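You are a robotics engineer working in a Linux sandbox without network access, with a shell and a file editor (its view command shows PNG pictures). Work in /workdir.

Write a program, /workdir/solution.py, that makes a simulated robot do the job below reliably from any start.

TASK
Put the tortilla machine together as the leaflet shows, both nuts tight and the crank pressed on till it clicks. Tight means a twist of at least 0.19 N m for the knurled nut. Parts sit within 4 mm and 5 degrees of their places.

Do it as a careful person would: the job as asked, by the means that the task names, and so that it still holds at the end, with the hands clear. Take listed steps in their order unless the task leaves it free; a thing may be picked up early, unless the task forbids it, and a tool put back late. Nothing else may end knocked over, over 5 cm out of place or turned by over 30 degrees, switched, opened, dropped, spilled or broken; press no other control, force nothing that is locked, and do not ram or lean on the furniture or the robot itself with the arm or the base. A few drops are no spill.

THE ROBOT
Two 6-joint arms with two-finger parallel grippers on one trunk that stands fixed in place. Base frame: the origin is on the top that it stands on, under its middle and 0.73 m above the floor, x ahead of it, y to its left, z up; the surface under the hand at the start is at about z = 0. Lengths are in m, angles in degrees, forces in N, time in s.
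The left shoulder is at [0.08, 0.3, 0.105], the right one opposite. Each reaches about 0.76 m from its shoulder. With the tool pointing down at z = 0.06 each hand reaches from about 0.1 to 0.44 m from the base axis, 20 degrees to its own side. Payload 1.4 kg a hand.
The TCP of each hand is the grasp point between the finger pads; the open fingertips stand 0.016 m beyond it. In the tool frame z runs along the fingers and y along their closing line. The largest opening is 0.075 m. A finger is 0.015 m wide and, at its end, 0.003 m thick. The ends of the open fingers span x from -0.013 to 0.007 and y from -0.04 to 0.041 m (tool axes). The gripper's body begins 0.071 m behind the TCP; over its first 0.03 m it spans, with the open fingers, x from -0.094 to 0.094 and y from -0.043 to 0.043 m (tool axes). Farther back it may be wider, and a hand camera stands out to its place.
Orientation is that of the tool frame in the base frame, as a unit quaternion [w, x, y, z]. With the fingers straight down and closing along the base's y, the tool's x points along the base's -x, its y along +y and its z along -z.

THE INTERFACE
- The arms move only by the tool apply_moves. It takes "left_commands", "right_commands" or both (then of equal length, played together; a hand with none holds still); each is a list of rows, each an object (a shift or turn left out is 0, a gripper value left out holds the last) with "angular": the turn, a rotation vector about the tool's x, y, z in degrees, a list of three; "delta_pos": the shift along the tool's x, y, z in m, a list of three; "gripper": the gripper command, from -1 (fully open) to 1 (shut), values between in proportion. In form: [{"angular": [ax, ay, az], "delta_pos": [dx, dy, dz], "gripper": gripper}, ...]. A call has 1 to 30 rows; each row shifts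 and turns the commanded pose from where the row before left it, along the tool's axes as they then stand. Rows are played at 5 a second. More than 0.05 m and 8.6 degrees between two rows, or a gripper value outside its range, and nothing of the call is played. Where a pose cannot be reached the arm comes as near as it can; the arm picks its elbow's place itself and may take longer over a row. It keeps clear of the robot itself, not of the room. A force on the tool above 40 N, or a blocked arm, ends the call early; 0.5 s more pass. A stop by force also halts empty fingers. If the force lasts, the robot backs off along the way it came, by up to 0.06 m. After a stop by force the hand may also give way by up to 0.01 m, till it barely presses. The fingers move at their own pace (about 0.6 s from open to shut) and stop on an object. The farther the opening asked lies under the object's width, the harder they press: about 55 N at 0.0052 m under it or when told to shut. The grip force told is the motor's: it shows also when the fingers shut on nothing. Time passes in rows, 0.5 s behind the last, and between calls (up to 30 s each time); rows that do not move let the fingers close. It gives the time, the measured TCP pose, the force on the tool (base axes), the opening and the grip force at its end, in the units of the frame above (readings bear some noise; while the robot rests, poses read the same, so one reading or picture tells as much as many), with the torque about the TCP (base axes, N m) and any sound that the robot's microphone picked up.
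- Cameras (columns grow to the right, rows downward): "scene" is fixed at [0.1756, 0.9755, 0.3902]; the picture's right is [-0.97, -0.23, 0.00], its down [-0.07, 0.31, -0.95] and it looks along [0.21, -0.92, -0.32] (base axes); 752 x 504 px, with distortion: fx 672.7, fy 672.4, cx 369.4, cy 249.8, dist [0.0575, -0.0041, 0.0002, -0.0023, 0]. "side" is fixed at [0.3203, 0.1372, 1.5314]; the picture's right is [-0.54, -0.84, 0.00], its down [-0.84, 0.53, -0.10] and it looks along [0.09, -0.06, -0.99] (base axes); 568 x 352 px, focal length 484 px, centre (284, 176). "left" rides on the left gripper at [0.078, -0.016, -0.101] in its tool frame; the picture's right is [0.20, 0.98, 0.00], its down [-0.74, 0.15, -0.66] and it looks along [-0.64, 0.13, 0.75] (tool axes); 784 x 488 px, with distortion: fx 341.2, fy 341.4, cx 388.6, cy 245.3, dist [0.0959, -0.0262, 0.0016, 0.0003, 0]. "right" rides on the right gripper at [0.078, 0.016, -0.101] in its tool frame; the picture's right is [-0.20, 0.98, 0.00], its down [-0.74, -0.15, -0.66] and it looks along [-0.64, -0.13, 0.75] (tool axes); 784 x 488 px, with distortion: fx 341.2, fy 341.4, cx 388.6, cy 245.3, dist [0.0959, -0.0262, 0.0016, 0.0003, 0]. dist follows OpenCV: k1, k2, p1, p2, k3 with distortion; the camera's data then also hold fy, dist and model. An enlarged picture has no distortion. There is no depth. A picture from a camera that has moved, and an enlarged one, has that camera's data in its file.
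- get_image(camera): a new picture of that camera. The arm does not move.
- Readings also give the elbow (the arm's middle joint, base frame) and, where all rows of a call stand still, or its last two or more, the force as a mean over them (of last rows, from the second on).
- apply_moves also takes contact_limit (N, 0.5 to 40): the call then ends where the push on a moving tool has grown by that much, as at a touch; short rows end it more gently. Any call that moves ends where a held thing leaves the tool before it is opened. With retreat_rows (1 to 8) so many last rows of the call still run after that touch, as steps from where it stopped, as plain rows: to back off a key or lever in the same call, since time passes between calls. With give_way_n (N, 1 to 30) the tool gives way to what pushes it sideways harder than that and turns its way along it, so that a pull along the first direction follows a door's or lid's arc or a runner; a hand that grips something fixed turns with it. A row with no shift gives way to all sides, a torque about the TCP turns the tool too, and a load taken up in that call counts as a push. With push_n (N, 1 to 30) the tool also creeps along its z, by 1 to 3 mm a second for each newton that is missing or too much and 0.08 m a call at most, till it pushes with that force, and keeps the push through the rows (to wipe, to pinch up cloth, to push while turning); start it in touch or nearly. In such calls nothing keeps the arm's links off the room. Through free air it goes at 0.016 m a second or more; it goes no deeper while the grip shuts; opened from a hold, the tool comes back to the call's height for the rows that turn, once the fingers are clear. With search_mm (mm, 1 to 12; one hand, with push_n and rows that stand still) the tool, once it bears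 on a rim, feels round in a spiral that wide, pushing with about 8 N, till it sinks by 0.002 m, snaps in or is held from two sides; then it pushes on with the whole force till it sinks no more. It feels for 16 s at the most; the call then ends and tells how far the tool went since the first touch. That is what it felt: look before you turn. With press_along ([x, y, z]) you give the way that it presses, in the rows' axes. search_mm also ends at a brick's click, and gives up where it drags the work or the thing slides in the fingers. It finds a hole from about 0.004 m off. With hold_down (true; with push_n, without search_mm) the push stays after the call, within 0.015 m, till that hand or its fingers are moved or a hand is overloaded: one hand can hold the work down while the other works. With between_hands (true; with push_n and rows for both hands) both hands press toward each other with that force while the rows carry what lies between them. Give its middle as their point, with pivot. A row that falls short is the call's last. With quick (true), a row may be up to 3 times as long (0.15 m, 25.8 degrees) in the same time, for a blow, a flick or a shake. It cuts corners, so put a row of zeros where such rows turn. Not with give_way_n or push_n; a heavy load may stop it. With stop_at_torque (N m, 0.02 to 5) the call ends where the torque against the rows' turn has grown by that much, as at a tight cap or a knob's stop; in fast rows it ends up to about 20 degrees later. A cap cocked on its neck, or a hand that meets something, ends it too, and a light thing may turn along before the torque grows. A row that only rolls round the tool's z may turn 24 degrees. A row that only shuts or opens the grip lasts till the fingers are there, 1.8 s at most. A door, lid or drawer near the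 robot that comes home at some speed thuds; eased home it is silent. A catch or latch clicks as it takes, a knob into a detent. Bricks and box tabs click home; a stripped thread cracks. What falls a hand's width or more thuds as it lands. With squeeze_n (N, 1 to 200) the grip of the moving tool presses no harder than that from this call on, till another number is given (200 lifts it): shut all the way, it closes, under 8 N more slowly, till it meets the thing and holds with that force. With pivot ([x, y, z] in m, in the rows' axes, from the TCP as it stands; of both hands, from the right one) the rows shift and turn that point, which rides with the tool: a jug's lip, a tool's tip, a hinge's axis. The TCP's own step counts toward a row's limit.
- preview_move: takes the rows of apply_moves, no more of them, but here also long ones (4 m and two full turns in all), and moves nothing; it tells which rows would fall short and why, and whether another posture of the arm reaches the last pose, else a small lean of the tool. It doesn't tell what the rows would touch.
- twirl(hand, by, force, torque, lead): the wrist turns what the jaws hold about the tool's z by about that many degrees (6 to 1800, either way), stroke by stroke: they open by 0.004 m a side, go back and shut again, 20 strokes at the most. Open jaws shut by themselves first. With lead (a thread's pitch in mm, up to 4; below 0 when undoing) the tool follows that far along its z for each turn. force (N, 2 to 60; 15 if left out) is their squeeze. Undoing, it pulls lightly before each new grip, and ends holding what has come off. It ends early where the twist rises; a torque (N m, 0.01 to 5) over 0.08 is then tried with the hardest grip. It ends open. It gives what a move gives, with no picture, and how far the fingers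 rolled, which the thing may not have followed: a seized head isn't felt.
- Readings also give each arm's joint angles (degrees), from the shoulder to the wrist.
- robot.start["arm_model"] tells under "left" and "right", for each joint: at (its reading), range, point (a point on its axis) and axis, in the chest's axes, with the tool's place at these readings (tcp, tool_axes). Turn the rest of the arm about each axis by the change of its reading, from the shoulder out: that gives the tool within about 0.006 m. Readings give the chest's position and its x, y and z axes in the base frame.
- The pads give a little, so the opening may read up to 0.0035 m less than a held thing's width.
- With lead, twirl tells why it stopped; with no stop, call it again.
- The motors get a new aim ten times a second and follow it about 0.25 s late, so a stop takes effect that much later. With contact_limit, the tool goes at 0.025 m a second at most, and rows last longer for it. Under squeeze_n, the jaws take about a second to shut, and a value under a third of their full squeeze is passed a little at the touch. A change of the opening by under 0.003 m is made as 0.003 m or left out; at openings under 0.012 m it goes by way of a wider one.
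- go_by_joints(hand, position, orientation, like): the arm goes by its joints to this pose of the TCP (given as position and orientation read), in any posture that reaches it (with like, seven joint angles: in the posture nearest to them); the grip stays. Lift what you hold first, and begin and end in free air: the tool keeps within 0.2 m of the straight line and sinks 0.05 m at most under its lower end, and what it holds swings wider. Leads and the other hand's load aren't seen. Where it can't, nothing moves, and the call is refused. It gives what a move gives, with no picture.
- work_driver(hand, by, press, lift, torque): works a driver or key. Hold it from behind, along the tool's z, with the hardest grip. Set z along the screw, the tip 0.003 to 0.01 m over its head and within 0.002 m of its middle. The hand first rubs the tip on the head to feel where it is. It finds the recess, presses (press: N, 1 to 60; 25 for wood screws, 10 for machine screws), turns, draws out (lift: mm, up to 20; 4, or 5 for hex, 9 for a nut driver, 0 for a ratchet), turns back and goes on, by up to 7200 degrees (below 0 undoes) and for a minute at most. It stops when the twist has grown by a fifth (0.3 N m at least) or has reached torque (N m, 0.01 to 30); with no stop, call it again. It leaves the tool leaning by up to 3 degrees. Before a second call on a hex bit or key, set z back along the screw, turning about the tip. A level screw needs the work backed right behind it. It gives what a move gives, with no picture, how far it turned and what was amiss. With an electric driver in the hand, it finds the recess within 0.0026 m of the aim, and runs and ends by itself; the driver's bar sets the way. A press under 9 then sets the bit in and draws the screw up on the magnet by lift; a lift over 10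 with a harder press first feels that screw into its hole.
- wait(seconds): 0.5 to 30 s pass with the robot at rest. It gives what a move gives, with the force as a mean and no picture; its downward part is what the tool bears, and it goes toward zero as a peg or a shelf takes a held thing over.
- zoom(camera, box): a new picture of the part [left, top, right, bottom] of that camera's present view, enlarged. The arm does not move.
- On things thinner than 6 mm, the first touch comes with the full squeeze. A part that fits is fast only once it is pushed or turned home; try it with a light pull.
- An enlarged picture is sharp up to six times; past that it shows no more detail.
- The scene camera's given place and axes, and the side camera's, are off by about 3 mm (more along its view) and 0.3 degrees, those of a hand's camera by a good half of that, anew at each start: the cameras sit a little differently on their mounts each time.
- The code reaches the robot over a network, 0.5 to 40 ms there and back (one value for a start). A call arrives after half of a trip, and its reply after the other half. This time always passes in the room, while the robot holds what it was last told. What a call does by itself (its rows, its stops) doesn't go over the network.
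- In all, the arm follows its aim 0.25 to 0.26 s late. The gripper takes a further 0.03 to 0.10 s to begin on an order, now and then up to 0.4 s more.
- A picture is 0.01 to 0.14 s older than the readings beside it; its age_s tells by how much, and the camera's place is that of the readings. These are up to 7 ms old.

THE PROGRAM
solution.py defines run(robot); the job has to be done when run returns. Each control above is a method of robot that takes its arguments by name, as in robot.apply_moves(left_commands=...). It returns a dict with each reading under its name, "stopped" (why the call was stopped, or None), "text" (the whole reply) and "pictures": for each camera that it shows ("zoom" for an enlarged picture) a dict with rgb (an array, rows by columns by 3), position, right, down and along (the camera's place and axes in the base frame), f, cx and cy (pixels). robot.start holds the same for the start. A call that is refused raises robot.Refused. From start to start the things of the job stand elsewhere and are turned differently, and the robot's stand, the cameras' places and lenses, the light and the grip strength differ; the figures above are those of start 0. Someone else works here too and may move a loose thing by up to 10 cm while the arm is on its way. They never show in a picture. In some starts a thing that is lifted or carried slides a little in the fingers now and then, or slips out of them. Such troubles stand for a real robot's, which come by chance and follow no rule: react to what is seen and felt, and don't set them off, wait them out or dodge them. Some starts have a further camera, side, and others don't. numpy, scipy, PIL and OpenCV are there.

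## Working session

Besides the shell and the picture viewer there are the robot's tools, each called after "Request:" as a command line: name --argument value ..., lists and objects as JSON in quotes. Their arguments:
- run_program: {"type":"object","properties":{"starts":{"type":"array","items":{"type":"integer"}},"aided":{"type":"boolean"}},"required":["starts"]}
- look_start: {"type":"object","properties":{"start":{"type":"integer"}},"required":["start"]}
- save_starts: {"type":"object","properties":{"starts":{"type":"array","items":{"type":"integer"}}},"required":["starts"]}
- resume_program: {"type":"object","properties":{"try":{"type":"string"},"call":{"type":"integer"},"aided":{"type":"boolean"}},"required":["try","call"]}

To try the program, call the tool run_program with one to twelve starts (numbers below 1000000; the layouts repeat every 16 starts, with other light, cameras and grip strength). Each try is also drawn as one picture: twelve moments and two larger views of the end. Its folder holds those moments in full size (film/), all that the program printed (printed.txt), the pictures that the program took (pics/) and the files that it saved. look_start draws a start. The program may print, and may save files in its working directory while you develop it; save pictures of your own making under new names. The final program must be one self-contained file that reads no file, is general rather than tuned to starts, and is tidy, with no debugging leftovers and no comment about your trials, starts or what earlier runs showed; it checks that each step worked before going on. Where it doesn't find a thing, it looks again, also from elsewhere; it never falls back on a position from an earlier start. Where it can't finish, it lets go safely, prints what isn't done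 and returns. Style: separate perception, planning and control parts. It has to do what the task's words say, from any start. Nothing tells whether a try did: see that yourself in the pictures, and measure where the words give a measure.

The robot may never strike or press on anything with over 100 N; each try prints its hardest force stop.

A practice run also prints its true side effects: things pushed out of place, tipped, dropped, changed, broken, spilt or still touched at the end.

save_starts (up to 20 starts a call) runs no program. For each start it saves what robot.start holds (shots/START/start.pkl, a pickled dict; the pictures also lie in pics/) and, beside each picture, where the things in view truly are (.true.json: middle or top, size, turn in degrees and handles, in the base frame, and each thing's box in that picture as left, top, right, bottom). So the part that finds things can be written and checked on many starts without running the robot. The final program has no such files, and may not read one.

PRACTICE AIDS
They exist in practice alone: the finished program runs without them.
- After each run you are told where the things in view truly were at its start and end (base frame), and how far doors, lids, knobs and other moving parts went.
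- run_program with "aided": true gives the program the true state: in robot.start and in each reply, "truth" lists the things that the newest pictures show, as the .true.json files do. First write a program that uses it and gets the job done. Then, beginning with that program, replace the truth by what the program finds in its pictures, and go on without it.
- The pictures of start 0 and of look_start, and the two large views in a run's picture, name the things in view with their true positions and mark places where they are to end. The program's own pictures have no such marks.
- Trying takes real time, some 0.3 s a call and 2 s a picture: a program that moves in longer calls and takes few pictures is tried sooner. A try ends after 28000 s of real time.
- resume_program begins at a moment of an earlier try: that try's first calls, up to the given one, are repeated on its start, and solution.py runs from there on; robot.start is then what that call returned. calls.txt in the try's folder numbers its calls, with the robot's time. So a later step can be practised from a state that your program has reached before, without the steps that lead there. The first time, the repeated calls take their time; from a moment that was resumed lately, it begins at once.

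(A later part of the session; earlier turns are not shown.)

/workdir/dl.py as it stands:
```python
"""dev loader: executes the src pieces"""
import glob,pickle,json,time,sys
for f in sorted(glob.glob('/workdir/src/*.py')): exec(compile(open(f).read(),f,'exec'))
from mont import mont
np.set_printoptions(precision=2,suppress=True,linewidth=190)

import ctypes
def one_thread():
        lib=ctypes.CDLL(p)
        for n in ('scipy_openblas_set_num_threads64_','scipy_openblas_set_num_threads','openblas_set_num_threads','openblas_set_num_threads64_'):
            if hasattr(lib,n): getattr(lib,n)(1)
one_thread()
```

```bash
cd /workdir && cat src/h_control.py src/e_world.py
```

```text
# =============================================================================
# Control: moving the hands and taking pictures
# =============================================================================

class Trouble(Exception):
    """A step went wrong; it may be tried again."""


class Hands:
    """Sends rows to the robot and keeps the world up to date with its readings."""

    FRICTION = np.array([0.25, 0.28, 0.18, 0.22, 0.28, 0.28])
    DITHER, FULL_OPENING = 0.5, 0.075

    def __init__(self, robot, world):
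        self.robot, self.world, self.reply, self.clicks = robot, world, robot.start, 0
        self.aim = {hand: read_pose(robot.start, hand) for hand in HANDS}
        self.wish = {hand: world.tools[hand].q for hand in HANDS}
        self.lead = {hand: np.zeros(6) for hand in HANDS}
        self.burden = {hand: (np.zeros(3), np.zeros(3)) for hand in HANDS}

    def call(self, control, **arguments):
        try:
            self.reply = getattr(self.robot, control)(**arguments)
        except self.robot.Refused as refusal:
            raise Trouble(f"the robot refused a move ({refusal})") from refusal
        self.world.follow_reply(self.reply)
        self.clicks += any(sound in str(self.reply.get("heard")) for sound in ("snap", "click"))
        return self.reply

    def bear(self, hand, point=np.zeros(3), force=np.zeros(3)):
        """From the next rows on, the soft joints brace themselves against a force on a point of the tool."""
        self.burden[hand] = point, force

    def command(self, hand):
        """The pose to be commanded so that the arm comes to the joint angles wished."""
        q = self.wish[hand]
        return forward(hand, q + self.lead[hand] - yielding(hand, q, *self.burden[hand]))

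    def resume_from_reading(self, hand, share):
        """Shifts the belief about the commanded pose toward where the arm has come to rest."""
        self.wish[hand] = self.world.tools[hand].q
        self.aim[hand] = blend(self.aim[hand], self.command(hand), share)

    def rows(self, hand, joints, lead=True, quick=False):
        """Rows through those joint angles, each joint led by as much as its friction holds it back."""
        if slack(np.array(joints)).min() < -2:
            raise Trouble("a pose is out of reach")
        rows = []
        for q in joints:
            self.lead[hand] = lead * np.clip(self.lead[hand] + 2 * (q - self.wish[hand]), -self.FRICTION, self.FRICTION)
            self.wish[hand] = q
            start, goal = self.aim[hand], self.command(hand)
            length, angle = gap(start, goal)
            for share in np.linspace(0, 1, 2 + int(max(length / 0.045, angle / (24 if quick else 8))))[1:]:
                step = to_twist(inverse(self.aim[hand]) @ blend(start, goal, share))
                self.aim[hand] = self.aim[hand] @ from_twist(step)
                rows.append({"delta_pos": step[:3].tolist(), "angular": np.degrees(step[3:]).tolist()})
        return rows

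    def finger_row(self, opening):
        return {"gripper": float(np.clip(1 - 2 * opening / self.FULL_OPENING, -1, 1))}

    def send(self, hand, rows, **options):
        """Plays rows; tells whether the torque stop that was asked for ended them."""
        for first in range(0, len(rows), 30):
            stopped = self.call("apply_moves", **{hand + "_commands": rows[first:first + 30]}, **options)["stopped"]
            if stopped:
                self.lead[hand], self.wish[hand] = np.zeros(6), self.world.tools[hand].q
                self.aim[hand] = forward(hand, self.wish[hand])
                if "stop_at_torque" in options and "torque" in str(stopped):
                    return True
                raise Trouble(f"the {hand} hand was stopped ({stopped})")
        return False

    def play(self, hand, joints, opening=None, pressing=False, lead=True):
        """Moves through joint angles; unless it presses on something, an error that is left is made up for later."""
        rows = self.rows(hand, joints, lead)
        if opening is not None:
            rows[0].update(self.finger_row(opening))
        self.send(hand, rows)
        if not pressing:
            astray = gap(forward(hand, self.wish[hand]), forward(hand, self.world.tools[hand].q))[0]
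            self.resume_from_reading(hand, 0.4 if astray < 2 * MM else 0.9)

    def travel(self, hand, path, opening=None, pace=34 * MM):
        """Follows a path of joint angles, starting and ending gently."""
        joints = []
        for a, b in zip([self.wish[hand], *path], path):
            count = int(stride(a, b) / pace) + 3
            shares = np.cumsum(np.minimum(np.minimum(np.arange(count) + 1, count - np.arange(count)), 3))
            joints += [a + share / shares[-1] * (b - a) for share in shares]
        self.play(hand, joints, opening)

    def glide(self, hand, goal, pace=8 * MM, **options):
        """Moves the tool along a straight line to a true pose."""
        tool = self.world.tools[hand]
        start = tool.pose_at(self.wish[hand])
        length, angle = gap(start, goal)
        shares = np.linspace(0, 1, 2 + int(max(length, angle * 2 * MM) / pace))[1:]
        self.play(hand, tool.joints_at(np.array([blend(start, goal, share) for share in shares])), **options)

    def settle(self, hand, goal, within=0.5 * MM, tries=3):
        """Brings the tool to a true pose exactly; a fading dither frees the joints of their friction."""
        tool = self.world.tools[hand]
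        if gap(tool.pose, goal)[0] > 5 * MM:
            self.glide(hand, goal)
        for _ in range(tries):
            length, angle = gap(tool.pose, goal)
            if length < within and angle < 0.4:
                break
            dither = self.DITHER * np.linspace(1, 0, 7) * (-1) ** np.arange(7)
            self.play(hand, tool.joints_at(goal) + dither[:, None] * [1, 1, -1, 1, 1, 1], lead=False)

    def relax(self, hand):
        """Takes back the part of the command that only presses."""
        self.play(hand, [self.world.tools[hand].q] * 2, lead=False)

    def set_fingers(self, hand, opening):
        """Opens or shuts the fingers and returns the opening that they come to."""
        self.send(hand, [self.finger_row(opening), {}])
        return self.reply[hand + "_opening"]

    def picture(self, hand):
        picture = self.robot.get_image(camera=hand)["pictures"][hand]
        self.world.follow_picture(hand, picture)
        return picture


# =============================================================================
# Perception: where arms, cameras and things are believed to be
# =============================================================================

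class Body:
    """Something with an uncertain place in its parent's axes (no parent: the base frame)."""

    def __init__(self, cells, place, parent=None, kind=None):
        self.cells, self.place, self.parent, self.kind = cells, place, parent, kind

    @property
    def pose(self):
        return self.place if self.parent is None else self.parent.pose @ self.place

    def rates(self, size):
        """The body's twist for a change of each of the filter's values."""
        out = np.zeros((6, size)) if self.parent is None else adjoint(inverse(self.place)) @ self.parent.rates(size)
        out[:, self.cells] += np.eye(6)
        return out

    def correct(self, change):
        self.place = self.place @ from_twist(change[self.cells])


class Tool(Body):
    """A hand: its reading, bent by the joints' offsets and sag, shifted, and a small rest that drifts."""

    REST, PLAY = spread(1.2, 1.2, 1.2, 0.3, 0.3, 0.3), spread(0.3, 0.3, 0.3, 0.08, 0.08, 0.08)
    BEND, OFFSET = np.diag([1.0, 1.0, 1.0, 9.0, 9.0, 9.0] + [0.5] * 5), np.eye(3) * (15 * MM) ** 2

    def __init__(self, hand, extend, reading):
        super().__init__(extend(self.REST), np.eye(4))
        self.hand, self.opening = hand, reading[hand + "_opening"]
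        self.bend, self.bend_cells = np.zeros(11), extend(self.BEND)
        self.offset, self.offset_cells = np.zeros(3), extend(self.OFFSET)
        self.q = joints_for(hand, read_pose(reading, hand))

    @property
    def pose(self):
        return self.pose_at(self.q)

    def true_joints(self, q):
        return q + bending(q) @ self.bend

    def pose_at(self, q):
        return pose(self.offset) @ forward(self.hand, self.true_joints(q)) @ self.place

    def joints_at(self, tools):
        """The joint readings at which the tool truly has that pose, or those poses."""
        true = joints_for(self.hand, pose(-self.offset) @ tools @ inverse(self.place))
        return true - bending(true - bending(true) @ self.bend) @ self.bend

    def rates(self, size):
        out = super().rates(size)
        out[:, self.bend_cells] = joint_twists(self.hand, self.true_joints(self.q)) @ bending(self.q)
        out[:3, self.offset_cells] = self.pose[:3, :3].T
        return out

    def correct(self, change):
        super().correct(change)
        self.bend, self.offset = self.bend + change[self.bend_cells], self.offset + change[self.offset_cells]


class World:
    """A Kalman filter over both arms, their cameras and all things found."""

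    FLOOR = spread(0.15, 0.15, 0.15, 0.12, 0.12, 0.12)

    def __init__(self, start):
        self.cov, self.bodies, self.things, self.rack = np.zeros((0, 0)), [], [], None
        self.tools, self.cameras, self.told_mounts = {}, {}, {}
        for hand in HANDS:
            tool = Tool(hand, self.extend, start)
            mount = inverse(read_pose(start, hand)) @ camera_pose(start["pictures"][hand])
            self.tools[hand], self.told_mounts[hand] = tool, mount
            self.cameras[hand] = Body(self.extend(spread(1.5, 1.5, 2, 0.2, 0.2, 0.2)), mount, tool)
            self.bodies += [tool, self.cameras[hand]]
            self.learn(None, tool, Match(tool.pose, np.linalg.inv(spread(4, 4, 4, 30, 30, 30))))

    def extend(self, cov):
        old = len(self.cov)
        self.cov = np.pad(self.cov, (0, len(cov)))
        self.cov[old:, old:] = cov
        return slice(old, len(self.cov))

    def add(self, kind, place, cov, parent=None):
        thing = Body(self.extend(cov), place, parent, kind)
        self.bodies.append(thing)
        self.things.append(thing)
        return thing

    def forget(self, thing):
        self.things = [other for other in self.things if thing not in (other, other.parent)]

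    def all(self, kind):
        return [thing for thing in self.things if thing.kind is kind]

    def load(self, hand):
        return next((thing for thing in self.things if thing.parent is self.tools[hand]), None)

    def follow(self, hand, read):
        """Takes over a tool's pose as read; what was learnt of the hand's rest fades as it moves."""
        tool, q = self.tools[hand], joints_for(hand, read)
        if np.isnan(q).any():
            return
        travel = np.linalg.norm(q - tool.q)
        kept = np.exp(-(travel / 45) ** 1.5)
        tool.q, tool.place = q, from_twist(to_twist(tool.place) * kept)
        self.cov[tool.cells] *= kept
        self.cov[:, tool.cells] *= kept
        self.loosen(tool, (1 - kept ** 2) * Tool.REST + min(travel / 0.5, 1) ** 2 * Tool.PLAY)

    def follow_reply(self, reply):
        for hand, tool in self.tools.items():
            self.follow(hand, read_pose(reply, hand))
            tool.opening = reply[hand + "_opening"]

    def follow_picture(self, hand, picture):
        self.follow(hand, camera_pose(picture) @ inverse(self.told_mounts[hand]))

    def loosen(self, body, cov):
        self.cov[body.cells, body.cells] += cov

    def reset(self, thing, place, cov, parent=None):
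        thing.place, thing.parent = place, parent
        self.cov[thing.cells] = 0
        self.cov[:, thing.cells] = 0
        self.loosen(thing, cov)

    def attach(self, thing, parent):
        """Lets the thing go with another parent from where it is now."""
        place, rates = self.between(parent, thing)
        change = np.eye(len(self.cov))
        change[thing.cells] = rates
        thing.place, thing.parent, self.cov = place, parent, change @ self.cov @ change.T

    def between(self, outer, inner):
        """The pose of one body in the axes of another, and its rates."""
        if outer is None:
            return inner.pose, inner.rates(len(self.cov))
        place = inverse(outer.pose) @ inner.pose
        return place, inner.rates(len(self.cov)) - adjoint(inverse(place)) @ outer.rates(len(self.cov))

    def doubt(self, outer, inner):
        rates = self.between(outer, inner)[1]
        return rates @ self.cov @ rates.T

    def surprise(self, outer, inner, found):
        """How many standard deviations a match lies from what was expected."""
        off = to_twist(inverse(self.between(outer, inner)[0]) @ found.place)
        weight = self._terms(outer, inner, found)[1]
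        return np.sqrt(abs(off @ np.linalg.solve(np.eye(6) + weight @ self.doubt(outer, inner), weight @ off)))

    def learn(self, outer, inner, found):
        """Takes in a measured pose of one body in the axes of another."""
        total = np.zeros(len(self.cov))
        for _ in range(3):
            rates, weight, pull = self._terms(outer, inner, found)
            gain = self.cov @ rates.T @ np.linalg.inv(np.eye(6) + weight @ rates @ self.cov @ rates.T)
            change = gain @ (pull + weight @ rates @ total) - total
            total += change
            for body in self.bodies:
                body.correct(change)
        self.cov = self.cov - gain @ weight @ rates @ self.cov
        self.cov = (self.cov + self.cov.T) / 2

    def _terms(self, outer, inner, found):
        place, rates = self.between(outer, inner)
        soften = np.linalg.inv(np.eye(6) + found.knowledge @ (self.FLOOR if inner.kind is None else inner.kind.floor))
        off = to_twist(inverse(place) @ found.place)
        return rates, soften @ found.knowledge, soften @ (found.knowledge @ off + found.pull)
```

```bash
cd /workdir && cat src/f_sight.py; cat t14.py; nproc; free -g
```

```text
# =============================================================================
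# Perception: finding things and keeping track of them
# =============================================================================

TABLE = ((0.08, 0.66), (-0.72, 0.72))
WALL = ((0.75, 0.95), (-0.7, 0.1), (-0.01, 0.015))
WANTED = {FRAME: 1, SLIDE: 1, BLUE: 1, HOPPER: 1, GUARD: 1, WHITE: 1, LID: 1, BAR: 2, NUT: 2, CRANK: 1}
FIXED = (FRAME, BOARD, CRADLE, HOLDER)


@functools.lru_cache(maxsize=None)
def gripper_at(millimetres):
    return gripper_shape(millimetres * MM)


def in_level_axes(place, cov):
    """A covariance given in the base's axes, about the pose's origin, in the pose's own axes."""
    back = adjoint(pose(rotation=place[:3, :3].T))
    return back @ cov @ back.T


def first(entry):
    return entry[0]


def upright(place, height):
    return shift(*place[:2, 3], height) @ turn(z=heading(place))


def nearest_twin(kind, place, like):
    """Of the poses that look the same, the one nearest to another."""
    if kind.axis is not None:
        swing = np.cross(like[:3, kind.axis], place[:3, kind.axis])
        angle = np.arctan2(np.linalg.norm(swing), like[:3, kind.axis] @ place[:3, kind.axis])
        return pose(place[:3, 3], turn(*np.degrees(angle) * unit(swing))[:3, :3] @ like[:3, :3])
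    return min((place @ same for same in kind.same), key=lambda twin: gap(twin, like)[1])


class Sight:
    """Reads pictures into the world."""

    FAIR, GOOD, SURE, PROOF = 0.3, 0.4, 0.5, 0.12
    WINDOW = spread(8, 8, 8, 4, 4, 4)

    def __init__(self, world, start):
        self.world, self.casts, self.stands, self.saw_machine = world, {hand: [] for hand in HANDS}, {}, False
        for hand in HANDS:
            self.calibrate(hand, start["pictures"][hand])

    def view(self, hand, picture):
        return View(picture, np.median(self.casts[hand], axis=0) if self.casts[hand] else (1, 1, 1))

    def calibrate(self, hand, picture):
        """The empty fingers show how the camera sits on the hand, and its colour cast."""
        world, view = self.world, View(picture)
        tool, camera = world.tools[hand], world.cameras[hand]
        fingers = gripper_shape(tool.opening)
        found = match(view, fingers, world.between(camera, tool)[0], world.doubt(camera, tool) + World.FLOOR)
        if found.merit > self.SURE and world.surprise(camera, tool, found) < 5:
            world.learn(camera, tool, found)
        place = world.between(camera, tool)[0]
        spots = fingers.spots[facing_spots(fingers, inverse(place)[:3, 3])]
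        colours = view.rgb[view.cells(carry(place, spots[in_sight(view, fingers, place, spots, ())]))] + 1.0
        self.casts[hand].append(np.median(colours / colours.mean(axis=1, keepdims=True), axis=0))

    def hands_before(self, hand):
        back = inverse(self.world.cameras[hand].pose)
        return [(gripper_at(round(tool.opening / MM)), back @ tool.pose, (0.7 if name == hand else 8) * MM)
                for name, tool in self.world.tools.items()]

    def things_before(self, camera, but=None):
        return [(thing.kind.shape, inverse(camera) @ thing.pose, 0.3 * MM) for thing in self.world.things
                if thing is not but and thing.kind is not BOARD]

    def fit(self, hand, view, thing, slack=None, loose=None):
        """Matches a thing where it is expected; with slack, the thing or the loose body may have shifted that much."""
        world, camera = self.world, self.world.cameras[hand]
        covers = self.hands_before(hand) + self.things_before(camera.pose, thing)
        cov = np.linalg.inv(np.linalg.inv(world.doubt(camera, thing) + 4 * thing.kind.floor) + np.linalg.inv(self.WINDOW))
        lever = adjoint(inverse(world.between(loose or thing, thing)[0]))
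        covs = [cov] if slack is None else [cov + share * lever @ slack @ lever.T for share in (0.15, 1)]
        return max((match(view, thing.kind.shape, world.between(camera, thing)[0], cov, covers) for cov in covs),
                   key=lambda found: found.evidence)

    def track(self, hand, view, thing, slack=None, loose=None):
        """Takes in where a picture shows a thing, if that is credible; the slack is used only where it pays."""
        world, camera = self.world, self.world.cameras[hand]
        found, least = self.fit(hand, view, thing), self.FAIR if isinstance(thing.parent, Tool) else self.GOOD

        def likely(candidate):
            return candidate.credible(least) and world.surprise(camera, thing, candidate) < 5

        if slack is not None and found.length:
            wide = self.fit(hand, view, thing, slack, loose)
            if wide.credible(least) and (wide.evidence > found.evidence + 25 or not likely(found)):
                found = wide
                if world.surprise(camera, thing, found) > 2.5:
                    world.loosen(loose or thing, slack)
        if likely(found):
            world.learn(camera, thing, found)
            found.taken = True
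        return found

    def anchor(self, hand, view, members):
        """Places a hand by that member of the machine which its picture shows best; returns it, or None."""
        tool = self.world.tools[hand]
        for slack, least in ((None, 0.6), (6 * Tool.REST, 0.5)):
            fits = [(self.fit(hand, view, thing, slack, tool), thing) for thing in members]
            evidence, thing = max(((found.evidence * (found.merit > least), thing) for found, thing in fits),
                                  key=first, default=(0, None))
            if evidence > 60 and self.track(hand, view, thing, slack, tool).taken:
                return thing
        return None

    def track_all(self, hand, view, sought=None, slack=None):
        """Tracks the things in view, the machine first; returns the match of the one sought."""
        back, near = inverse(self.world.cameras[hand].pose), []
        for thing in sorted(self.world.things, key=lambda thing: -thing.kind.shape.radius):
            middle = carry(back @ thing.pose, thing.kind.shape.centre)
            if thing is not sought and (thing.kind is FRAME or middle[2] > 0
                                        and np.linalg.norm(middle) < (0.5 if sought is None else 0.3)):
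                near.append(thing)
        anchor = self.anchor(hand, view, [thing for thing in near if FRAME in (thing.kind, thing.parent and thing.parent.kind)])
        self.saw_machine, found = anchor is not None, sought and self.track(hand, view, sought, slack)
        for thing in near:
            if thing is not anchor:
                self.track(hand, view, thing)
        return found

    def register(self, shots):
        """Places the cameras of earlier pictures by the things known so far."""
        world = self.world
        now = {hand: forward(hand, tool.q) for hand, tool in world.tools.items()}
        for shot in nearest_first(shots, carry(world.all(FRAME)[0].pose, FRAME.shape.centre)):
            world.follow(shot.hand, shot.read)
            self.track_all(shot.hand, shot.view)
            shot.camera, shot.doubt = world.cameras[shot.hand].pose, world.doubt(None, world.cameras[shot.hand])
        for hand, read in now.items():
            world.follow(hand, read)

    def discover(self, shots, kind, rests, area=TABLE):
        """Searches pictures for one more thing of a kind, and believes it if they agree on it."""
        guesses = []
        for shot in shots:
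            shot.covers = shot.hands + self.things_before(shot.camera)
            free = shot.view.free_of([cover[:2] for cover in shot.covers])
            guesses += [guess for rest in rests for guess in scan(shot.view, shot.camera, kind, rest, area, free)]
        guesses = [(score, place) for score, place in guesses if not self.taken(kind, place)]
        votes = [score + sum(s ** 3 for s, other in guesses if alike(kind, place, other, 1.6)) for score, place in guesses]
        chosen = []
        for k in np.argsort(votes)[::-1]:
            if len(chosen) < 3 + len(rests) and not any(alike(kind, guesses[k][1], other) for other in chosen):
                chosen.append(guesses[k][1])
        if not chosen:
            return None
        tilt = 0.3 if kind is FRAME or kind in STORED.values() else max(5, np.degrees(3.5 * MM / kind.shape.radius))
        best = max((verify(shots, kind, place, tilt) for place in chosen), key=first)
        if len(kind.same) == 1 and kind is not NUT:
            reverse = pose(best[1][:3, 3], turn(z=180)[:3, :3] @ best[1][:3, :3])
            best = max(best, verify(shots, kind, reverse, tilt), key=first)
        if tilt > 1 and best[1][2, 2] > 0.9:
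            middle = carry(best[1], kind.shape.centre)
            flat = shift(*middle[:2], 6 * MM) @ turn(z=heading(best[1])) @ kind.rests[0]
            evidence, *found = verify(shots, kind, flat, 0.7)
            best = max(best, (1.1 * evidence, *found), key=first)
        evidence, place, cov = best
        if evidence < self.PROOF or self.taken(kind, place):
            return None
        if kind is FRAME:
            return self.world.add(kind, upright(place, 0), spread(30, 30, 0.1, 0.05, 0.05, 10))
        return self.add(kind, place, 2 * cov + in_level_axes(place, spread(4, 4, 2, 0.2, 0.2, 1)))

    def add(self, kind, place, cov):
        """A new thing, as uncertain as the frame and by that much more."""
        frame = self.world.all(FRAME)[0]
        thing = self.world.add(kind, inverse(frame.pose) @ place, cov, frame)
        self.world.attach(thing, None)
        return thing

    def discover_boards(self, shots):
        """Finds the boards in a plan of the table that shows where the pictures saw wood."""
        step, (xs, ys) = 2.5 * MM, TABLE
        grid = np.stack(np.meshgrid(np.arange(*xs, step), np.arange(*ys, step), [8 * MM]), axis=-1)[:, :, 0]
        votes = []
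        for shot in shots:
            shot.covers = shot.hands + self.things_before(shot.camera)
            seen = carry(inverse(shot.camera), grid)
            cells = shot.view.cells(seen)
            shown = shot.view.free_of([cover[:2] for cover in shot.covers])[cells] & (seen[..., 2] > 0.05)
            votes.append(shown * (2 * shot.view.tone("wood")[cells].astype(float) - 1) / np.sum(seen ** 2, axis=-1))
        plan = np.tanh(np.sum(votes, axis=0) / 10).astype(np.float32)
        half = int(BOARD.shape.radius / step) + 1
        outline = BOARD.shape.corners[[0, 2, 6, 4]]
        masks = [cv2.fillConvexPoly(np.zeros((2 * half + 1,) * 2, np.float32),
                                    np.round(carry(turn(z=yaw), outline)[:, :2] / step + half).astype(np.int32), 1)
                 for yaw in range(0, 180, 3)]
        scores = np.array([cv2.filter2D(plan, -1, mask / mask.sum(), borderType=cv2.BORDER_CONSTANT) for mask in masks])
        for _ in range(5):
            k, row, column = np.unravel_index(scores.argmax(), scores.shape)
            evidence, place, _ = verify(shots, BOARD, shift(*grid[row, column, :2]) @ turn(z=3 * k), 0.3)
            if evidence > self.PROOF:
                self.add(BOARD, upright(place, 0), spread(4, 4, 0.1, 0.05, 0.05, 1))
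            if len(self.world.all(BOARD)) == 2:
                break
            scores[:, np.linalg.norm(grid - grid[row, column], axis=-1) < (0.25 if evidence > self.PROOF else 0.1)] = -1

    def discover_rack(self, shots):
        """Finds the towel rack on the wall behind the table, in pictures that look level."""
        self.register(shots)
        grid = np.stack(np.meshgrid(*(np.arange(*ends, 0.01) for ends in WALL)), axis=-1).reshape(-1, 3)
        samples, scores = np.tile(sketch(RACK.shape, 160, 15, 90)[0], (len(grid), 1)), 0.0
        for shot in shots:
            back, free = inverse(shot.camera), shot.view.free_of([cover[:2] for cover in shot.hands])
            scores += edge_fit(shot.view, np.where(free, shot.view.edge_map(9), np.nan), RACK.shape, back, samples,
                               grid @ back[:3, :3].T) / len(shots)
        evidence, place, _ = max((verify(shots, RACK, pose(grid[k]), 0.3) for k in np.argsort(-scores)[:4]), key=first)
        if scores.max() > 0.3 and evidence > 0:
            self.world.rack = upright(place, 0)

    def discover_stored(self, shots, kind):
        """Finds a part that stands in its holder, and notes the holder too."""
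        thing = self.discover(shots, STORED[kind], STORED[kind].rests)
        if thing is not None:
            thing.kind = kind
            thing.place = upright(thing.place, thing.place[2, 3])
            self.stands[kind] = self.world.add(STANDS[kind], np.eye(4), World.FLOOR, thing)
        return thing

    def stand(self, kind):
        """The cradle or holder in which that kind of part was found, or None."""
        return self.stands[kind] if self.stands.get(kind) in self.world.things else None

    def missing(self):
        return [kind for kind, count in WANTED.items() for _ in range(count - len(self.world.all(kind)))]

    def discover_missing(self, shots, area=TABLE):
        """Searches the pictures for all that is not yet known, the plainest things first."""
        for kind in self.missing():
            if kind is not FRAME and not self.world.all(FRAME):
                return
            thing = self.discover_stored(shots, kind) if kind in STANDS and self.stand(kind) is None else None
            for rests in (kind.rests[:1], kind.rests[1:]):
                if thing is None and rests:
                    thing = self.discover(shots, kind, rests, area)
            if thing is not None and kind in (FRAME, HOPPER) and area is TABLE:
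                self.register(shots)
        if not self.world.all(BOARD):
            self.discover_boards(shots)
        self.register(shots)

    def taken(self, kind, place):
        """Whether a known thing already fills that place."""
        middle = carry(place, kind.shape.centre)
        return any(np.linalg.norm(carry(thing.pose, thing.kind.shape.centre) - middle)
                   < 0.35 * min(kind.shape.radius, thing.kind.shape.radius) + 4 * MM
                   for thing in self.world.things if thing.kind is not BOARD)


class Shot:
    """A picture kept for searching, with the camera's place and the hands that block it."""

    def __init__(self, sight, hand, view):
        world = sight.world
        self.hand, self.view, self.read = hand, view, forward(hand, world.tools[hand].q)
        self.camera, self.doubt = world.cameras[hand].pose, world.doubt(None, world.cameras[hand])
        self.hands = self.covers = sight.hands_before(hand)


def nearest_first(shots, point):
    """The pictures in the order of how near and how central they show a point."""
    offsets = [carry(inverse(shot.camera), point) for shot in shots]
    return [shots[k] for k in np.argsort([np.linalg.norm(offset) + np.hypot(*offset[:2]) for offset in offsets])]


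def verify(shots, kind, place, tilt):
    """Refines a guess picture by picture; returns the evidence for it, its pose and covariance."""
    cov, evidence = in_level_axes(place, spread(7, 7, 1 if kind in FIXED else 5, tilt, tilt, max(tilt, 7))), 0.0
    for shot in nearest_first(shots, carry(place, kind.shape.centre))[:7]:
        back = inverse(shot.camera)
        lever = adjoint(inverse(place) @ shot.camera)
        blur = lever @ shot.doubt @ lever.T + World.FLOOR
        found = match(shot.view, kind.shape, back @ place, cov + blur, shot.covers)
        whole = 7 * kind.shape.radius * shot.view.focus[0] / 0.3
        evidence += (found.merit - 0.45) * ramp(found.length, 0.1 * whole, 0.7 * whole)
        if found.merit > 0.4:
            soften = np.linalg.inv(np.eye(6) + found.knowledge @ blur)
            pull = soften @ (found.knowledge @ to_twist(inverse(back @ place) @ found.place) + found.pull)
            cov = np.linalg.inv(np.linalg.inv(cov) + soften @ found.knowledge)
            place = place @ from_twist(cov @ pull)
    return evidence, place, (cov + cov.T) / 2
from devtools import *
def truth_world(s):
    st=pickle.load(open(f'shots/{s}/start.pkl','rb')); w=World(st)
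    for t in truth_list(s):
        k,T=truth_pose(t)
        if k is None: continue
        if k is BAR and t.get('tilt',0)>3: T=shift(z=0.004)@T
        if k is NUT and t.get('tilt',0)>3: T=pose(t['centre'])@turn(x=57)@pose(-k.shape.centre)
        th=w.add(k,T,World.FLOOR)
        if k in STANDS: w.add(STANDS[k],T,World.FLOOR)
    w.rack=shift(0.856,w.all(FRAME)[0].pose[1,3]+0.0125-0.368)
    for h in HANDS: w.tools[h].q=np.array([-30,-8,92,83,90,0.])
    return w
def report(w,th,seat,g,t0,paths=False):
    frame=w.all(FRAME)[0]; t1=time.time()
    tool=w.tools[g.hand]; P=th.pose@g.grip.place; Q=seat.pose(frame,g.variant)@g.grip.place; sp=Space(w,g.hand,without=[th])
    qa,qb=tool.joints_at(P),tool.joints_at(Q)
    info='room %.1f %.1f over %.0f'%(sp.room(qa,g.grip.width+.014)*1e3,sp.room(tool.joints_at(pose(seat.way_out*g.release)@Q),g.grip.width+.004)*1e3,sp.overreach(qa)*1e3)
    n=''
    if paths:
        L=taking_poses(tool,th.pose,g.grip.place[None])[0,3]
        th.parent,th.place=tool,inverse(g.grip.place)
        try: n=len(Space(w,g.hand,th).path(tool.joints_at(L),tool.joints_at(pose(seat.way_out*seat.stops[0])@Q),g.grip.width))
        except Trouble: n='NOPATH'
    th.parent,th.place=None,seat.pose(frame,g.variant,g.release if seat.kind in (SLIDE,CRANK) else 0)
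    print('  %-12s %s c%.1f rel%.1f w%.0f at'%(seat.name,g.hand[0],g.cost,g.release*1e3,g.grip.width*1e3),(g.grip.place[:3,3]*1e3).round().astype(int),'z',P[:3,2].round(1),Q[:3,2].round(1),'sl %d %d'%(slack(qa),slack(qb)),info,n,'%.0fs'%(t1-t0))
if __name__=='__main__':
  only=[a for a in sys.argv[1:] if not a.isdigit()]
  for s in [int(a) for a in sys.argv[1:] if a.isdigit()]:
    w=truth_world(s); frame=w.all(FRAME)[0]; used=[]; print('start',s)
    for seat in leaflet():
        t0=time.time(); ths=[t for t in w.all(seat.kind) if t not in used]
        if only and not any(o in seat.name for o in only): ths[0].place=seat.pose(frame,np.eye(4)); used.append(ths[0]); continue
        g,th=min([(choose_grasp(w,t,seat),t) for t in ths],key=lambda e:e[0].cost if e[0] else 99); used.append(th)
        if (g is None or g.cost>8) and seat.kind is not GUARD:
            lb=lay_by(w,th); g1=choose_grasp(w,th,lb)
            if g1: print('   direct',g and round(g.cost,1),'via',(lb.pose(frame,g1.variant)[:2,3]*1e3).round(),round(heading(lb.pose(frame,g1.variant)))); report(w,th,lb,g1,t0); g=choose_grasp(w,th,seat)
        if g is None: print('  ',seat.name,'NONE'); th.place=seat.pose(frame,np.eye(4)); continue
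        report(w,th,seat,g,t0,True)
        if seat.kind in (SLIDE,):
            t0=time.time()
            if seat.kind is SLIDE: s2=Seat('push',SLIDE,at(-3.3,0,11.8),(30,),way_out=-EX); pk=pokes(SLIDE,(-61.8,0,17),EX,0)
            else: s2=Seat('press',CRANK,at(SLOT_X,-79,AXLE_Z),(10,),way_out=-EY,variants=[(turn(y=90),0)]); pk=pokes(CRANK,(0,-26,0),EY,28); th.place=s2.pose(frame,turn(y=90),0.01)
            g=choose_grasp(w,th,s2,pk)
            if g is None: print('   push NONE',len(pk))
            else: report(w,th,s2,g,t0)
2
               total        used        free      shared  buff/cache   available
Mem:               3           0           3           0           0           3
Swap:              0           0           0
```

```bash
cd /workdir && sed -i 's/pokes(SLIDE,(-61.8,0,17),EX,0)/pokes(SLIDE,(-61.8,0,17),EX)/' t14.py && (time python t14.py 0 1 2 3 4 5 6 7 guard > /tmp/a.txt 2>&1 &) ; time python t14.py 8 9 10 11 12 13 14 15 guard > /tmp/b.txt 2>&1; sleep 3; cat /tmp/a.txt /tmp/b.txt
```

```text
start 0
  gear guard   l c2.9 rel12.0 w12 at [-39  -4 105] z [ 0.   0.2 -1. ] [ 0.2  0.  -1. ] sl 6 21 room 12.0 2.6 over -22 2 0s
start 1
  gear guard   l c2.9 rel12.0 w12 at [-39  -4 105] z [ 0.   0.2 -1. ] [ 0.2  0.  -1. ] sl 6 21 room 12.0 2.6 over -22 2 0s
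start 2
  gear guard   l c2.8 rel13.5 w12 at [-41  -4 104] z [ 0.   0.3 -0.9] [ 0.3  0.  -0.9] sl 9 30 room 12.0 2.6 over -24 2 0s
start 3
  gear guard   l c3.1 rel13.5 w12 at [-41  -4 104] z [-0.   0.3 -0.9] [ 0.3  0.  -0.9] sl 7 30 room 12.0 2.6 over -17 2 0s
start 4
  gear guard   l c3.4 rel13.5 w12 at [-39  -4 101] z [ 0.   0.2 -1. ] [ 0.2  0.  -1. ] sl 6 20 room 12.0 2.3 over -20 2 0s
start 5
  gear guard   l c2.9 rel12.0 w12 at [-39  -4 105] z [ 0.   0.2 -1. ] [ 0.2  0.  -1. ] sl 6 21 room 12.0 2.6 over -22 2 0s
start 6
  gear guard   l c4.5 rel13.5 w12 at [-39  -4 101] z [ 0.   0.2 -1. ] [ 0.2  0.  -1. ] sl 4 17 room 12.0 2.3 over -22 2 0s
start 7
  gear guard   l c2.9 rel12.0 w12 at [-39  -4 105] z [ 0.   0.2 -1. ] [ 0.2  0.  -1. ] sl 6 21 room 12.0 2.6 over -22 2 0s
start 8
  gear guard   l c2.9 rel12.0 w12 at [-39  -4 105] z [ 0.   0.2 -1. ] [ 0.2  0.  -1. ] sl 6 21 room 12.0 2.6 over -22 2 0s
start 9
  gear guard   l c2.9 rel12.0 w12 at [-39  -4 105] z [ 0.   0.2 -1. ] [ 0.2  0.  -1. ] sl 6 21 room 12.0 2.6 over -22 2 0s
start 10
  gear guard   l c2.9 rel12.0 w12 at [-39  -4 105] z [ 0.   0.2 -1. ] [ 0.2  0.  -1. ] sl 6 21 room 12.0 2.6 over -22 2 0s
start 11
  gear guard   l c2.8 rel13.5 w12 at [-41  -4 104] z [ 0.   0.3 -0.9] [ 0.3  0.  -0.9] sl 9 30 room 12.0 2.6 over -24 2 0s
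start 12
  gear guard   l c2.8 rel13.5 w12 at [-41  -4 104] z [ 0.   0.3 -0.9] [ 0.3  0.  -0.9] sl 9 30 room 12.0 2.6 over -24 2 0s
start 13
  gear guard   l c2.9 rel12.0 w12 at [-39  -4 105] z [ 0.   0.2 -1. ] [ 0.2  0.  -1. ] sl 6 21 room 12.0 2.6 over -22 2 0s
start 14
  gear guard   l c4.5 rel13.5 w12 at [-39  -4 101] z [ 0.   0.2 -1. ] [ 0.2  0.  -1. ] sl 4 17 room 12.0 2.3 over -22 2 0s
start 15
  gear guard   l c3.4 rel13.5 w12 at [-39  -4 101] z [ 0.   0.2 -1. ] [ 0.2  0.  -1. ] sl 6 20 room 12.0 2.3 over -16 2 0s
real	0m4.064s
user	0m3.846s
sys	0m0.070s

real	0m4.516s
user	0m4.399s
sys	0m0.060s
```

```bash
cd /workdir && cat devrun.py sol_full.py; cat t25.py
```

```text
"""dev harness: logging, overlays, checkpoints"""
import os,io,traceback
from devtools import *
import dl
KINDS={('K',n):k for n,k in vars(dl).items() if isinstance(k,Kind)}
class Pk(pickle.Pickler):
    def persistent_id(s,o):
        if isinstance(o,Kind): return [n for n,k in KINDS.items() if k is o][0] if o in KINDS.values() else ('S',o.name)
        if isinstance(o,Proxy): return ('R','')
class Un(pickle.Unpickler):
    def persistent_load(s,p):
        p=tuple(p)
        return s.robot if p[0]=='R' else KINDS[p] if p[0]=='K' else [k for k in STORED.values() if k.name==p[1]][0]
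class Proxy:
    def __init__(s,r): s.r=r; s.n=0; s.start=r.start; s.Refused=r.Refused; s.t=0; s.truth=None
    def __getattr__(s,name):
        f=getattr(s.r,name)
        def g(**k):
            s.n+=1; rep=f(**k); s.t=rep.get('t',s.t)
            if name=='apply_moves':
                with open('moves.pkl','ab') as fh: pickle.dump((s.n,k,{a:b for a,b in rep.items() if a not in('pictures','truth')},[t.kind.name for t in CUR['job'].world.things if isinstance(t.parent,Tool)]),fh)
            if rep.get('truth') and name in('get_image',): s.truth=rep['truth']
            if any(w in rep.get('text','').lower() for w in('click','sound','thud','crack','hear')): log('SOUND',[l for l in rep['text'].split('\n') if any(w in l.lower() for w in('click','sound','thud','crack','hear'))])
            if s.t>CUR.get('limit',3000): raise SystemError('time limit')
            if rep.get('stopped'): log('STOP',name,rep['stopped'])
            for key in rep:
                if key not in SEEN and not key.startswith(('left_','right_','left j','right j')): log('KEY',key,rep[key])
            return rep
        return g
CUR={}; SEEN={'stops so far','taken','t','pictures','text','stopped','truth','chest position','chest axes'}
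def log(*a):
    r=CUR.get('r'); line='[%d %.0fs] '%(r.n,r.t) if r else ''
    with open('log.txt','a') as f: print(line+' '.join(map(str,a)),file=f)
def mm(T): t=to_twist(T); return '(%.1f %.1f %.1f|%.1f %.1f %.1f)'%(*t[:3]*1e3,*np.degrees(t[3:]))
def sig(C): d=np.sqrt(np.diag(C)); return 's(%.1f %.1f %.1f|%.1f %.1f %.1f)'%(*d[:3]*1e3,*np.degrees(d[3:]))
def wrap(cls,name,before=None,after=None):
    f=getattr(cls,name)
    def g(s,*a,**k):
        if before: before(s,*a,**k)
        out=f(s,*a,**k)
        if after: after(s,out,*a,**k)
        return out
    setattr(cls,name,g)
def after_track_all(s,out,hand,view,sought=None,slack=None):
    r=CUR['r']
    if r.n!=CUR.get('lastpic'):
        CUR['lastpic']=r.n; os.makedirs('ov',exist_ok=True); cv2.imwrite('ov/%04d.jpg'%r.n,world_overlay(s.world,hand,view),[1,88])
    if sought is not None:
        w=s.world; fr=w.all(FRAME)[0]
        log(' look',hand[0],sought.kind.name,'merit %.2f'%out.merit,'' if out.taken else 'NOT TAKEN','moved',mm(inverse(CUR['before'])@w.between(fr,sought)[0]),'at',mm(w.between(fr,sought)[0]),sig(w.doubt(fr,sought)),CUR.get('fm',''))
def before_track_all(s,hand,view,sought=None,slack=None):
    CUR['fm']=-1
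    if sought is not None: CUR['before']=s.world.between(s.world.all(FRAME)[0],sought)[0]
def after_track(s,out,hand,view,thing,slack=None,loose=None):
    CUR['last']=out
def after_anchor(s,out,*a): CUR['fm']='-' if out is None else '%s %.2f/%.0f'%(out.kind.name[:4],CUR['last'].merit,CUR['last'].length)
wrap(Sight,'anchor',None,after_anchor)
wrap(Sight,'track_all',before_track_all,after_track_all); wrap(Sight,'track',None,after_track)
wrap(Hands,'set_fingers',None,lambda s,out,hand,o,**k:log(' fingers',hand[0],'%.1f -> %.1f'%(o*1e3,out*1e3),'F',s.reply[hand+'_gripper_force']))
def force(s,hand): return np.round(s.hands.reply.get(hand+'_contact_force'),0)
wrap(Worker,'lower',None,lambda s,out,thing,seat,grasp,a,b:log(' lower %.1f->%.1f: %.1f'%(a*1e3,b*1e3,out*1e3),force(s,grasp.hand)))
wrap(Worker,'wiggle',None,lambda s,out,thing,seat,grasp,h:log(' wiggle',out))
def after_approach(s,g,thing,seat,grips=None):
    if g is None: log('approach: no grasp'); return
    log('approach',seat.name,g.hand,'c%.1f rel%.1f w%.1f'%(g.cost,g.release*1e3,g.grip.width*1e3),mm(g.grip.place))
wrap(Worker,'approach',None,after_approach)
wrap(Job,'complete',None,lambda s,out,seat:(log('DONE' if out else 'FAILED',seat.name,mm(seat.part.place) if seat.part else ''),save(s,seat.name)))
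wrap(Worker,'search',lambda s,near,*a:log('search',np.round(near*1e3),[k.name for k in s.sight.missing()]),lambda s,out,near,*a:log('searched; missing',[k.name for k in s.sight.missing()]))
wrap(Worker,'press',None,lambda s,out,thing,seat,grasp:log(' pressed',mm(s.world.between(s.frame,thing)[0])))
wrap(Job,'screw_down',None,lambda s,out,seat,bar,**k:log('screwed',out,'askew %.1f'%(askew(bar)*1e3)))
wrap(Job,'slacken',None,lambda s,out,seat:log('slackened'))
wrap(Job,'inspect',None,lambda s,out:[log(' final',seat.name,seat.done,mm(inverse(seat.home)@seat.lie())) for seat in s.seats])
def after_survey(job,out):
    s=int(os.getcwd().split('start')[-1].split('_')[0])%16
    fy=[t for t in truth_list(s) if 'frame' in t['name']][0]['centre'][1]; log('survey',compare(job.world,truth_list(s)),'rack',None if job.world.rack is None else ((job.world.rack[:2,3]-[0.856,fy-0.368])*1e3).round()); save(job,'survey')
wrap(Worker,'survey',None,after_survey)
wrap(Job,'straighten',lambda s,seat:log('straighten from %.1f'%(askew(seat)*1e3),mm(seat.part.place)),lambda s,out,seat:log('straightened %.1f'%(askew(seat)*1e3),mm(seat.part.place)))
wrap(Worker,'post_lookout',None,lambda s,out,hand,thing:log(' lookout',out,np.round(s.world.tools[hand].q)))
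def after_send(s,out,hand,rows,**k):
    if k.get('quick'): log(' stroke',len(rows),s.reply[hand+'_contact_force'],s.reply[hand+'_wrist_torque'],'%.1f'%(s.reply[hand+'_opening']*1e3),'lag',mm(inverse(forward(hand,s.wish[hand]))@forward(hand,s.world.tools[hand].q)))
wrap(Hands,'send',None,after_send)
import builtins
dl.print=lambda *a:(log('PRINT',*a),builtins.print(*a))
def save(job,tag):
    r=CUR['r']; os.makedirs('st',exist_ok=True); rep=job.hands.reply; job.hands.reply={k:v for k,v in rep.items() if k!='pictures'}
    with open('st/%d.pkl'%r.n,'wb') as f: Pk(f).dump(job)
    import resource; log('== checkpoint',tag,'cpu %.0f'%time.process_time(),'mem %.0f'%(resource.getrusage(0).ru_maxrss/1e3))
def load(path,robot):
    with open(path,'rb') as f: u=Un(f); u.robot=robot; return u.load()
def begin(robot,resume=None):
    r=Proxy(robot); CUR['r']=r
    if resume:
        job=load('/workdir/runs/%s/st/%d.pkl'%resume,r); r.n=resume[1]
        fresh=leaflet()
        for a,b in zip(fresh,job.seats): a.part=b.part; a.done=b.done
        job.seats=fresh
    else: job=Job(r)
    CUR['job']=job; return job
def guarded(f):
    def run(robot):
        try: f(robot)
        except Exception: log(traceback.format_exc())
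    return run
def true(*names):
    log('   TRUE',[(t['name'].split()[-1],np.round(np.array(t['centre'])*1e3).astype(int).tolist(),t.get('yaw'),t.get('tilt')) for t in CUR['r'].truth or [] if any(n in t['name'] for n in names)])
import sys; sys.path.insert(0,'/workdir')
from devrun import *
@guarded
def run(robot):
    job=begin(robot); log('UNDONE',job.carry_out())
"""offline survey from a run's pictures"""
from devtools import *
import resource,dl
from PIL import Image
def run_pics(run,hand=None):
    out=[]
    for f in sorted(glob.glob(f'runs/{run}/pics/*.json')):
        if 'true' in f: continue
        j=json.load(open(f)); j['rgb']=np.array(Image.open(f[:-4]+'png').convert('RGB')); out.append((f.split('/')[-1][:-5],j))
    return out
def offline(run):
    s=int(run.split('start')[1]); P=run_pics(run); P0=[p for p in P if p[0].startswith('000')]; P=P[len(P0):]
    st=dict(pickle.load(open(f'shots/{s%16}/start.pkl','rb')))
    w=World(st); si=Sight(w,st); shots=[]
    for n,p in P[:18]:
        h=n.split('_')[1]; w.follow_picture(h,p); w.tools[h].opening=0.0
        w.follow(other_hand(h),forward(other_hand(h),Worker.PARK))
        si.calibrate(h,p); shots.append(Shot(si,h,si.view(h,p)))
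    return s,w,si,shots
if __name__=='__main__':
    t0=time.process_time(); s,w,si,shots=offline(sys.argv[1]); S=shots[1:9]+shots[10:]
    si.discover_missing(S)
    print('%.0fs'%(time.process_time()-t0),compare(w,truth_list(s)))
    ims=[overlay(sh.view,[(t.kind.shape,inverse(sh.camera)@t.pose,(0,255,0)) for t in w.things]) for sh in S[8:]]
    mont('v/a.jpg',ims,3,scale=0.65)
```

```bash
cd /workdir && (python t14.py 0 1 2 3 4 5 6 7 > /tmp/a.txt 2>&1 &) ; time python t14.py 8 9 10 11 12 13 14 15 > /tmp/b.txt 2>&1; sleep 20; cat /tmp/a.txt /tmp/b.txt | awk '{ if ($0 ~ /start|NONE|NOPATH|direct|Error|Trace/) print; else { match($0,/ c[0-9.]+/); c=substr($0,RSTART+2,RLENGTH-2)+0; if (c>4.6) print } }'
```

```text
start 0
  blue roller  l c4.8 rel4.5 w46 at [-6  7  8] z [ 0.6 -0.  -0.8] [ 0.6 -0.  -0.8] sl 14 44 room 2.8 3.5 over -206 3 1s
start 1
  blue roller  l c4.8 rel4.5 w46 at [-6  7  8] z [ 0.6 -0.  -0.8] [ 0.6 -0.  -0.8] sl 14 44 room 2.8 3.5 over -206 3 1s
start 2
  blue roller  l c6.2 rel6.0 w46 at [-6  6  8] z [ 0.6 -0.3 -0.8] [ 0.6 -0.3 -0.8] sl 40 9 room 2.3 3.8 over -205 3 1s
start 3
  blue roller  l c5.3 rel6.0 w46 at [-6  5  8] z [ 0.6  0.2 -0.8] [ 0.6  0.2 -0.8] sl 12 37 room 2.5 4.1 over -202 3 0s
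start 4
  blue roller  l c4.8 rel4.5 w46 at [-6  7  8] z [ 0.6 -0.  -0.8] [ 0.6 -0.  -0.8] sl 15 39 room 2.8 3.5 over -206 3 1s
start 5
  blue roller  l c4.8 rel4.5 w46 at [-6  7  8] z [ 0.6 -0.  -0.8] [ 0.6 -0.  -0.8] sl 14 44 room 2.8 3.5 over -206 3 1s
start 6
  blue roller  l c4.8 rel4.5 w46 at [-6  7  8] z [ 0.6 -0.  -0.8] [ 0.6 -0.  -0.8] sl 18 32 room 2.8 3.5 over -206 3 1s
start 7
  blue roller  l c4.8 rel4.5 w46 at [-6  7  8] z [ 0.6 -0.  -0.8] [ 0.6 -0.  -0.8] sl 14 44 room 2.8 3.5 over -206 3 1s
start 8
  blue roller  l c4.8 rel4.5 w46 at [-6  7  8] z [ 0.6 -0.  -0.8] [ 0.6 -0.  -0.8] sl 14 44 room 2.8 3.5 over -206 3 1s
start 9
  blue roller  l c4.8 rel4.5 w46 at [-6  7  8] z [ 0.6 -0.  -0.8] [ 0.6 -0.  -0.8] sl 14 44 room 2.8 3.5 over -206 3 0s
start 10
  blue roller  l c4.8 rel4.5 w46 at [-6  7  8] z [ 0.6 -0.  -0.8] [ 0.6 -0.  -0.8] sl 14 44 room 2.8 3.5 over -206 3 1s
start 11
  blue roller  l c6.2 rel6.0 w46 at [-6  6  8] z [ 0.6 -0.3 -0.8] [ 0.6 -0.3 -0.8] sl 40 9 room 2.3 3.8 over -205 3 1s
start 12
  blue roller  l c6.2 rel6.0 w46 at [-6  6  8] z [ 0.6 -0.3 -0.8] [ 0.6 -0.3 -0.8] sl 40 9 room 2.3 3.8 over -205 3 1s
start 13
  blue roller  l c4.8 rel4.5 w46 at [-6  7  8] z [ 0.6 -0.  -0.8] [ 0.6 -0.  -0.8] sl 14 44 room 2.8 3.5 over -206 3 1s
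start 14
  blue roller  l c4.8 rel4.5 w46 at [-6  7  8] z [ 0.6 -0.  -0.8] [ 0.6 -0.  -0.8] sl 18 32 room 2.8 3.5 over -206 3 1s
start 15
  blue roller  l c4.8 rel4.5 w46 at [-6  7  8] z [ 0.6  0.  -0.8] [ 0.6 -0.  -0.8] sl 15 39 room 2.8 3.5 over -202 3 1s
real	1m1.107s
user	1m0.668s
sys	0m0.081s
```

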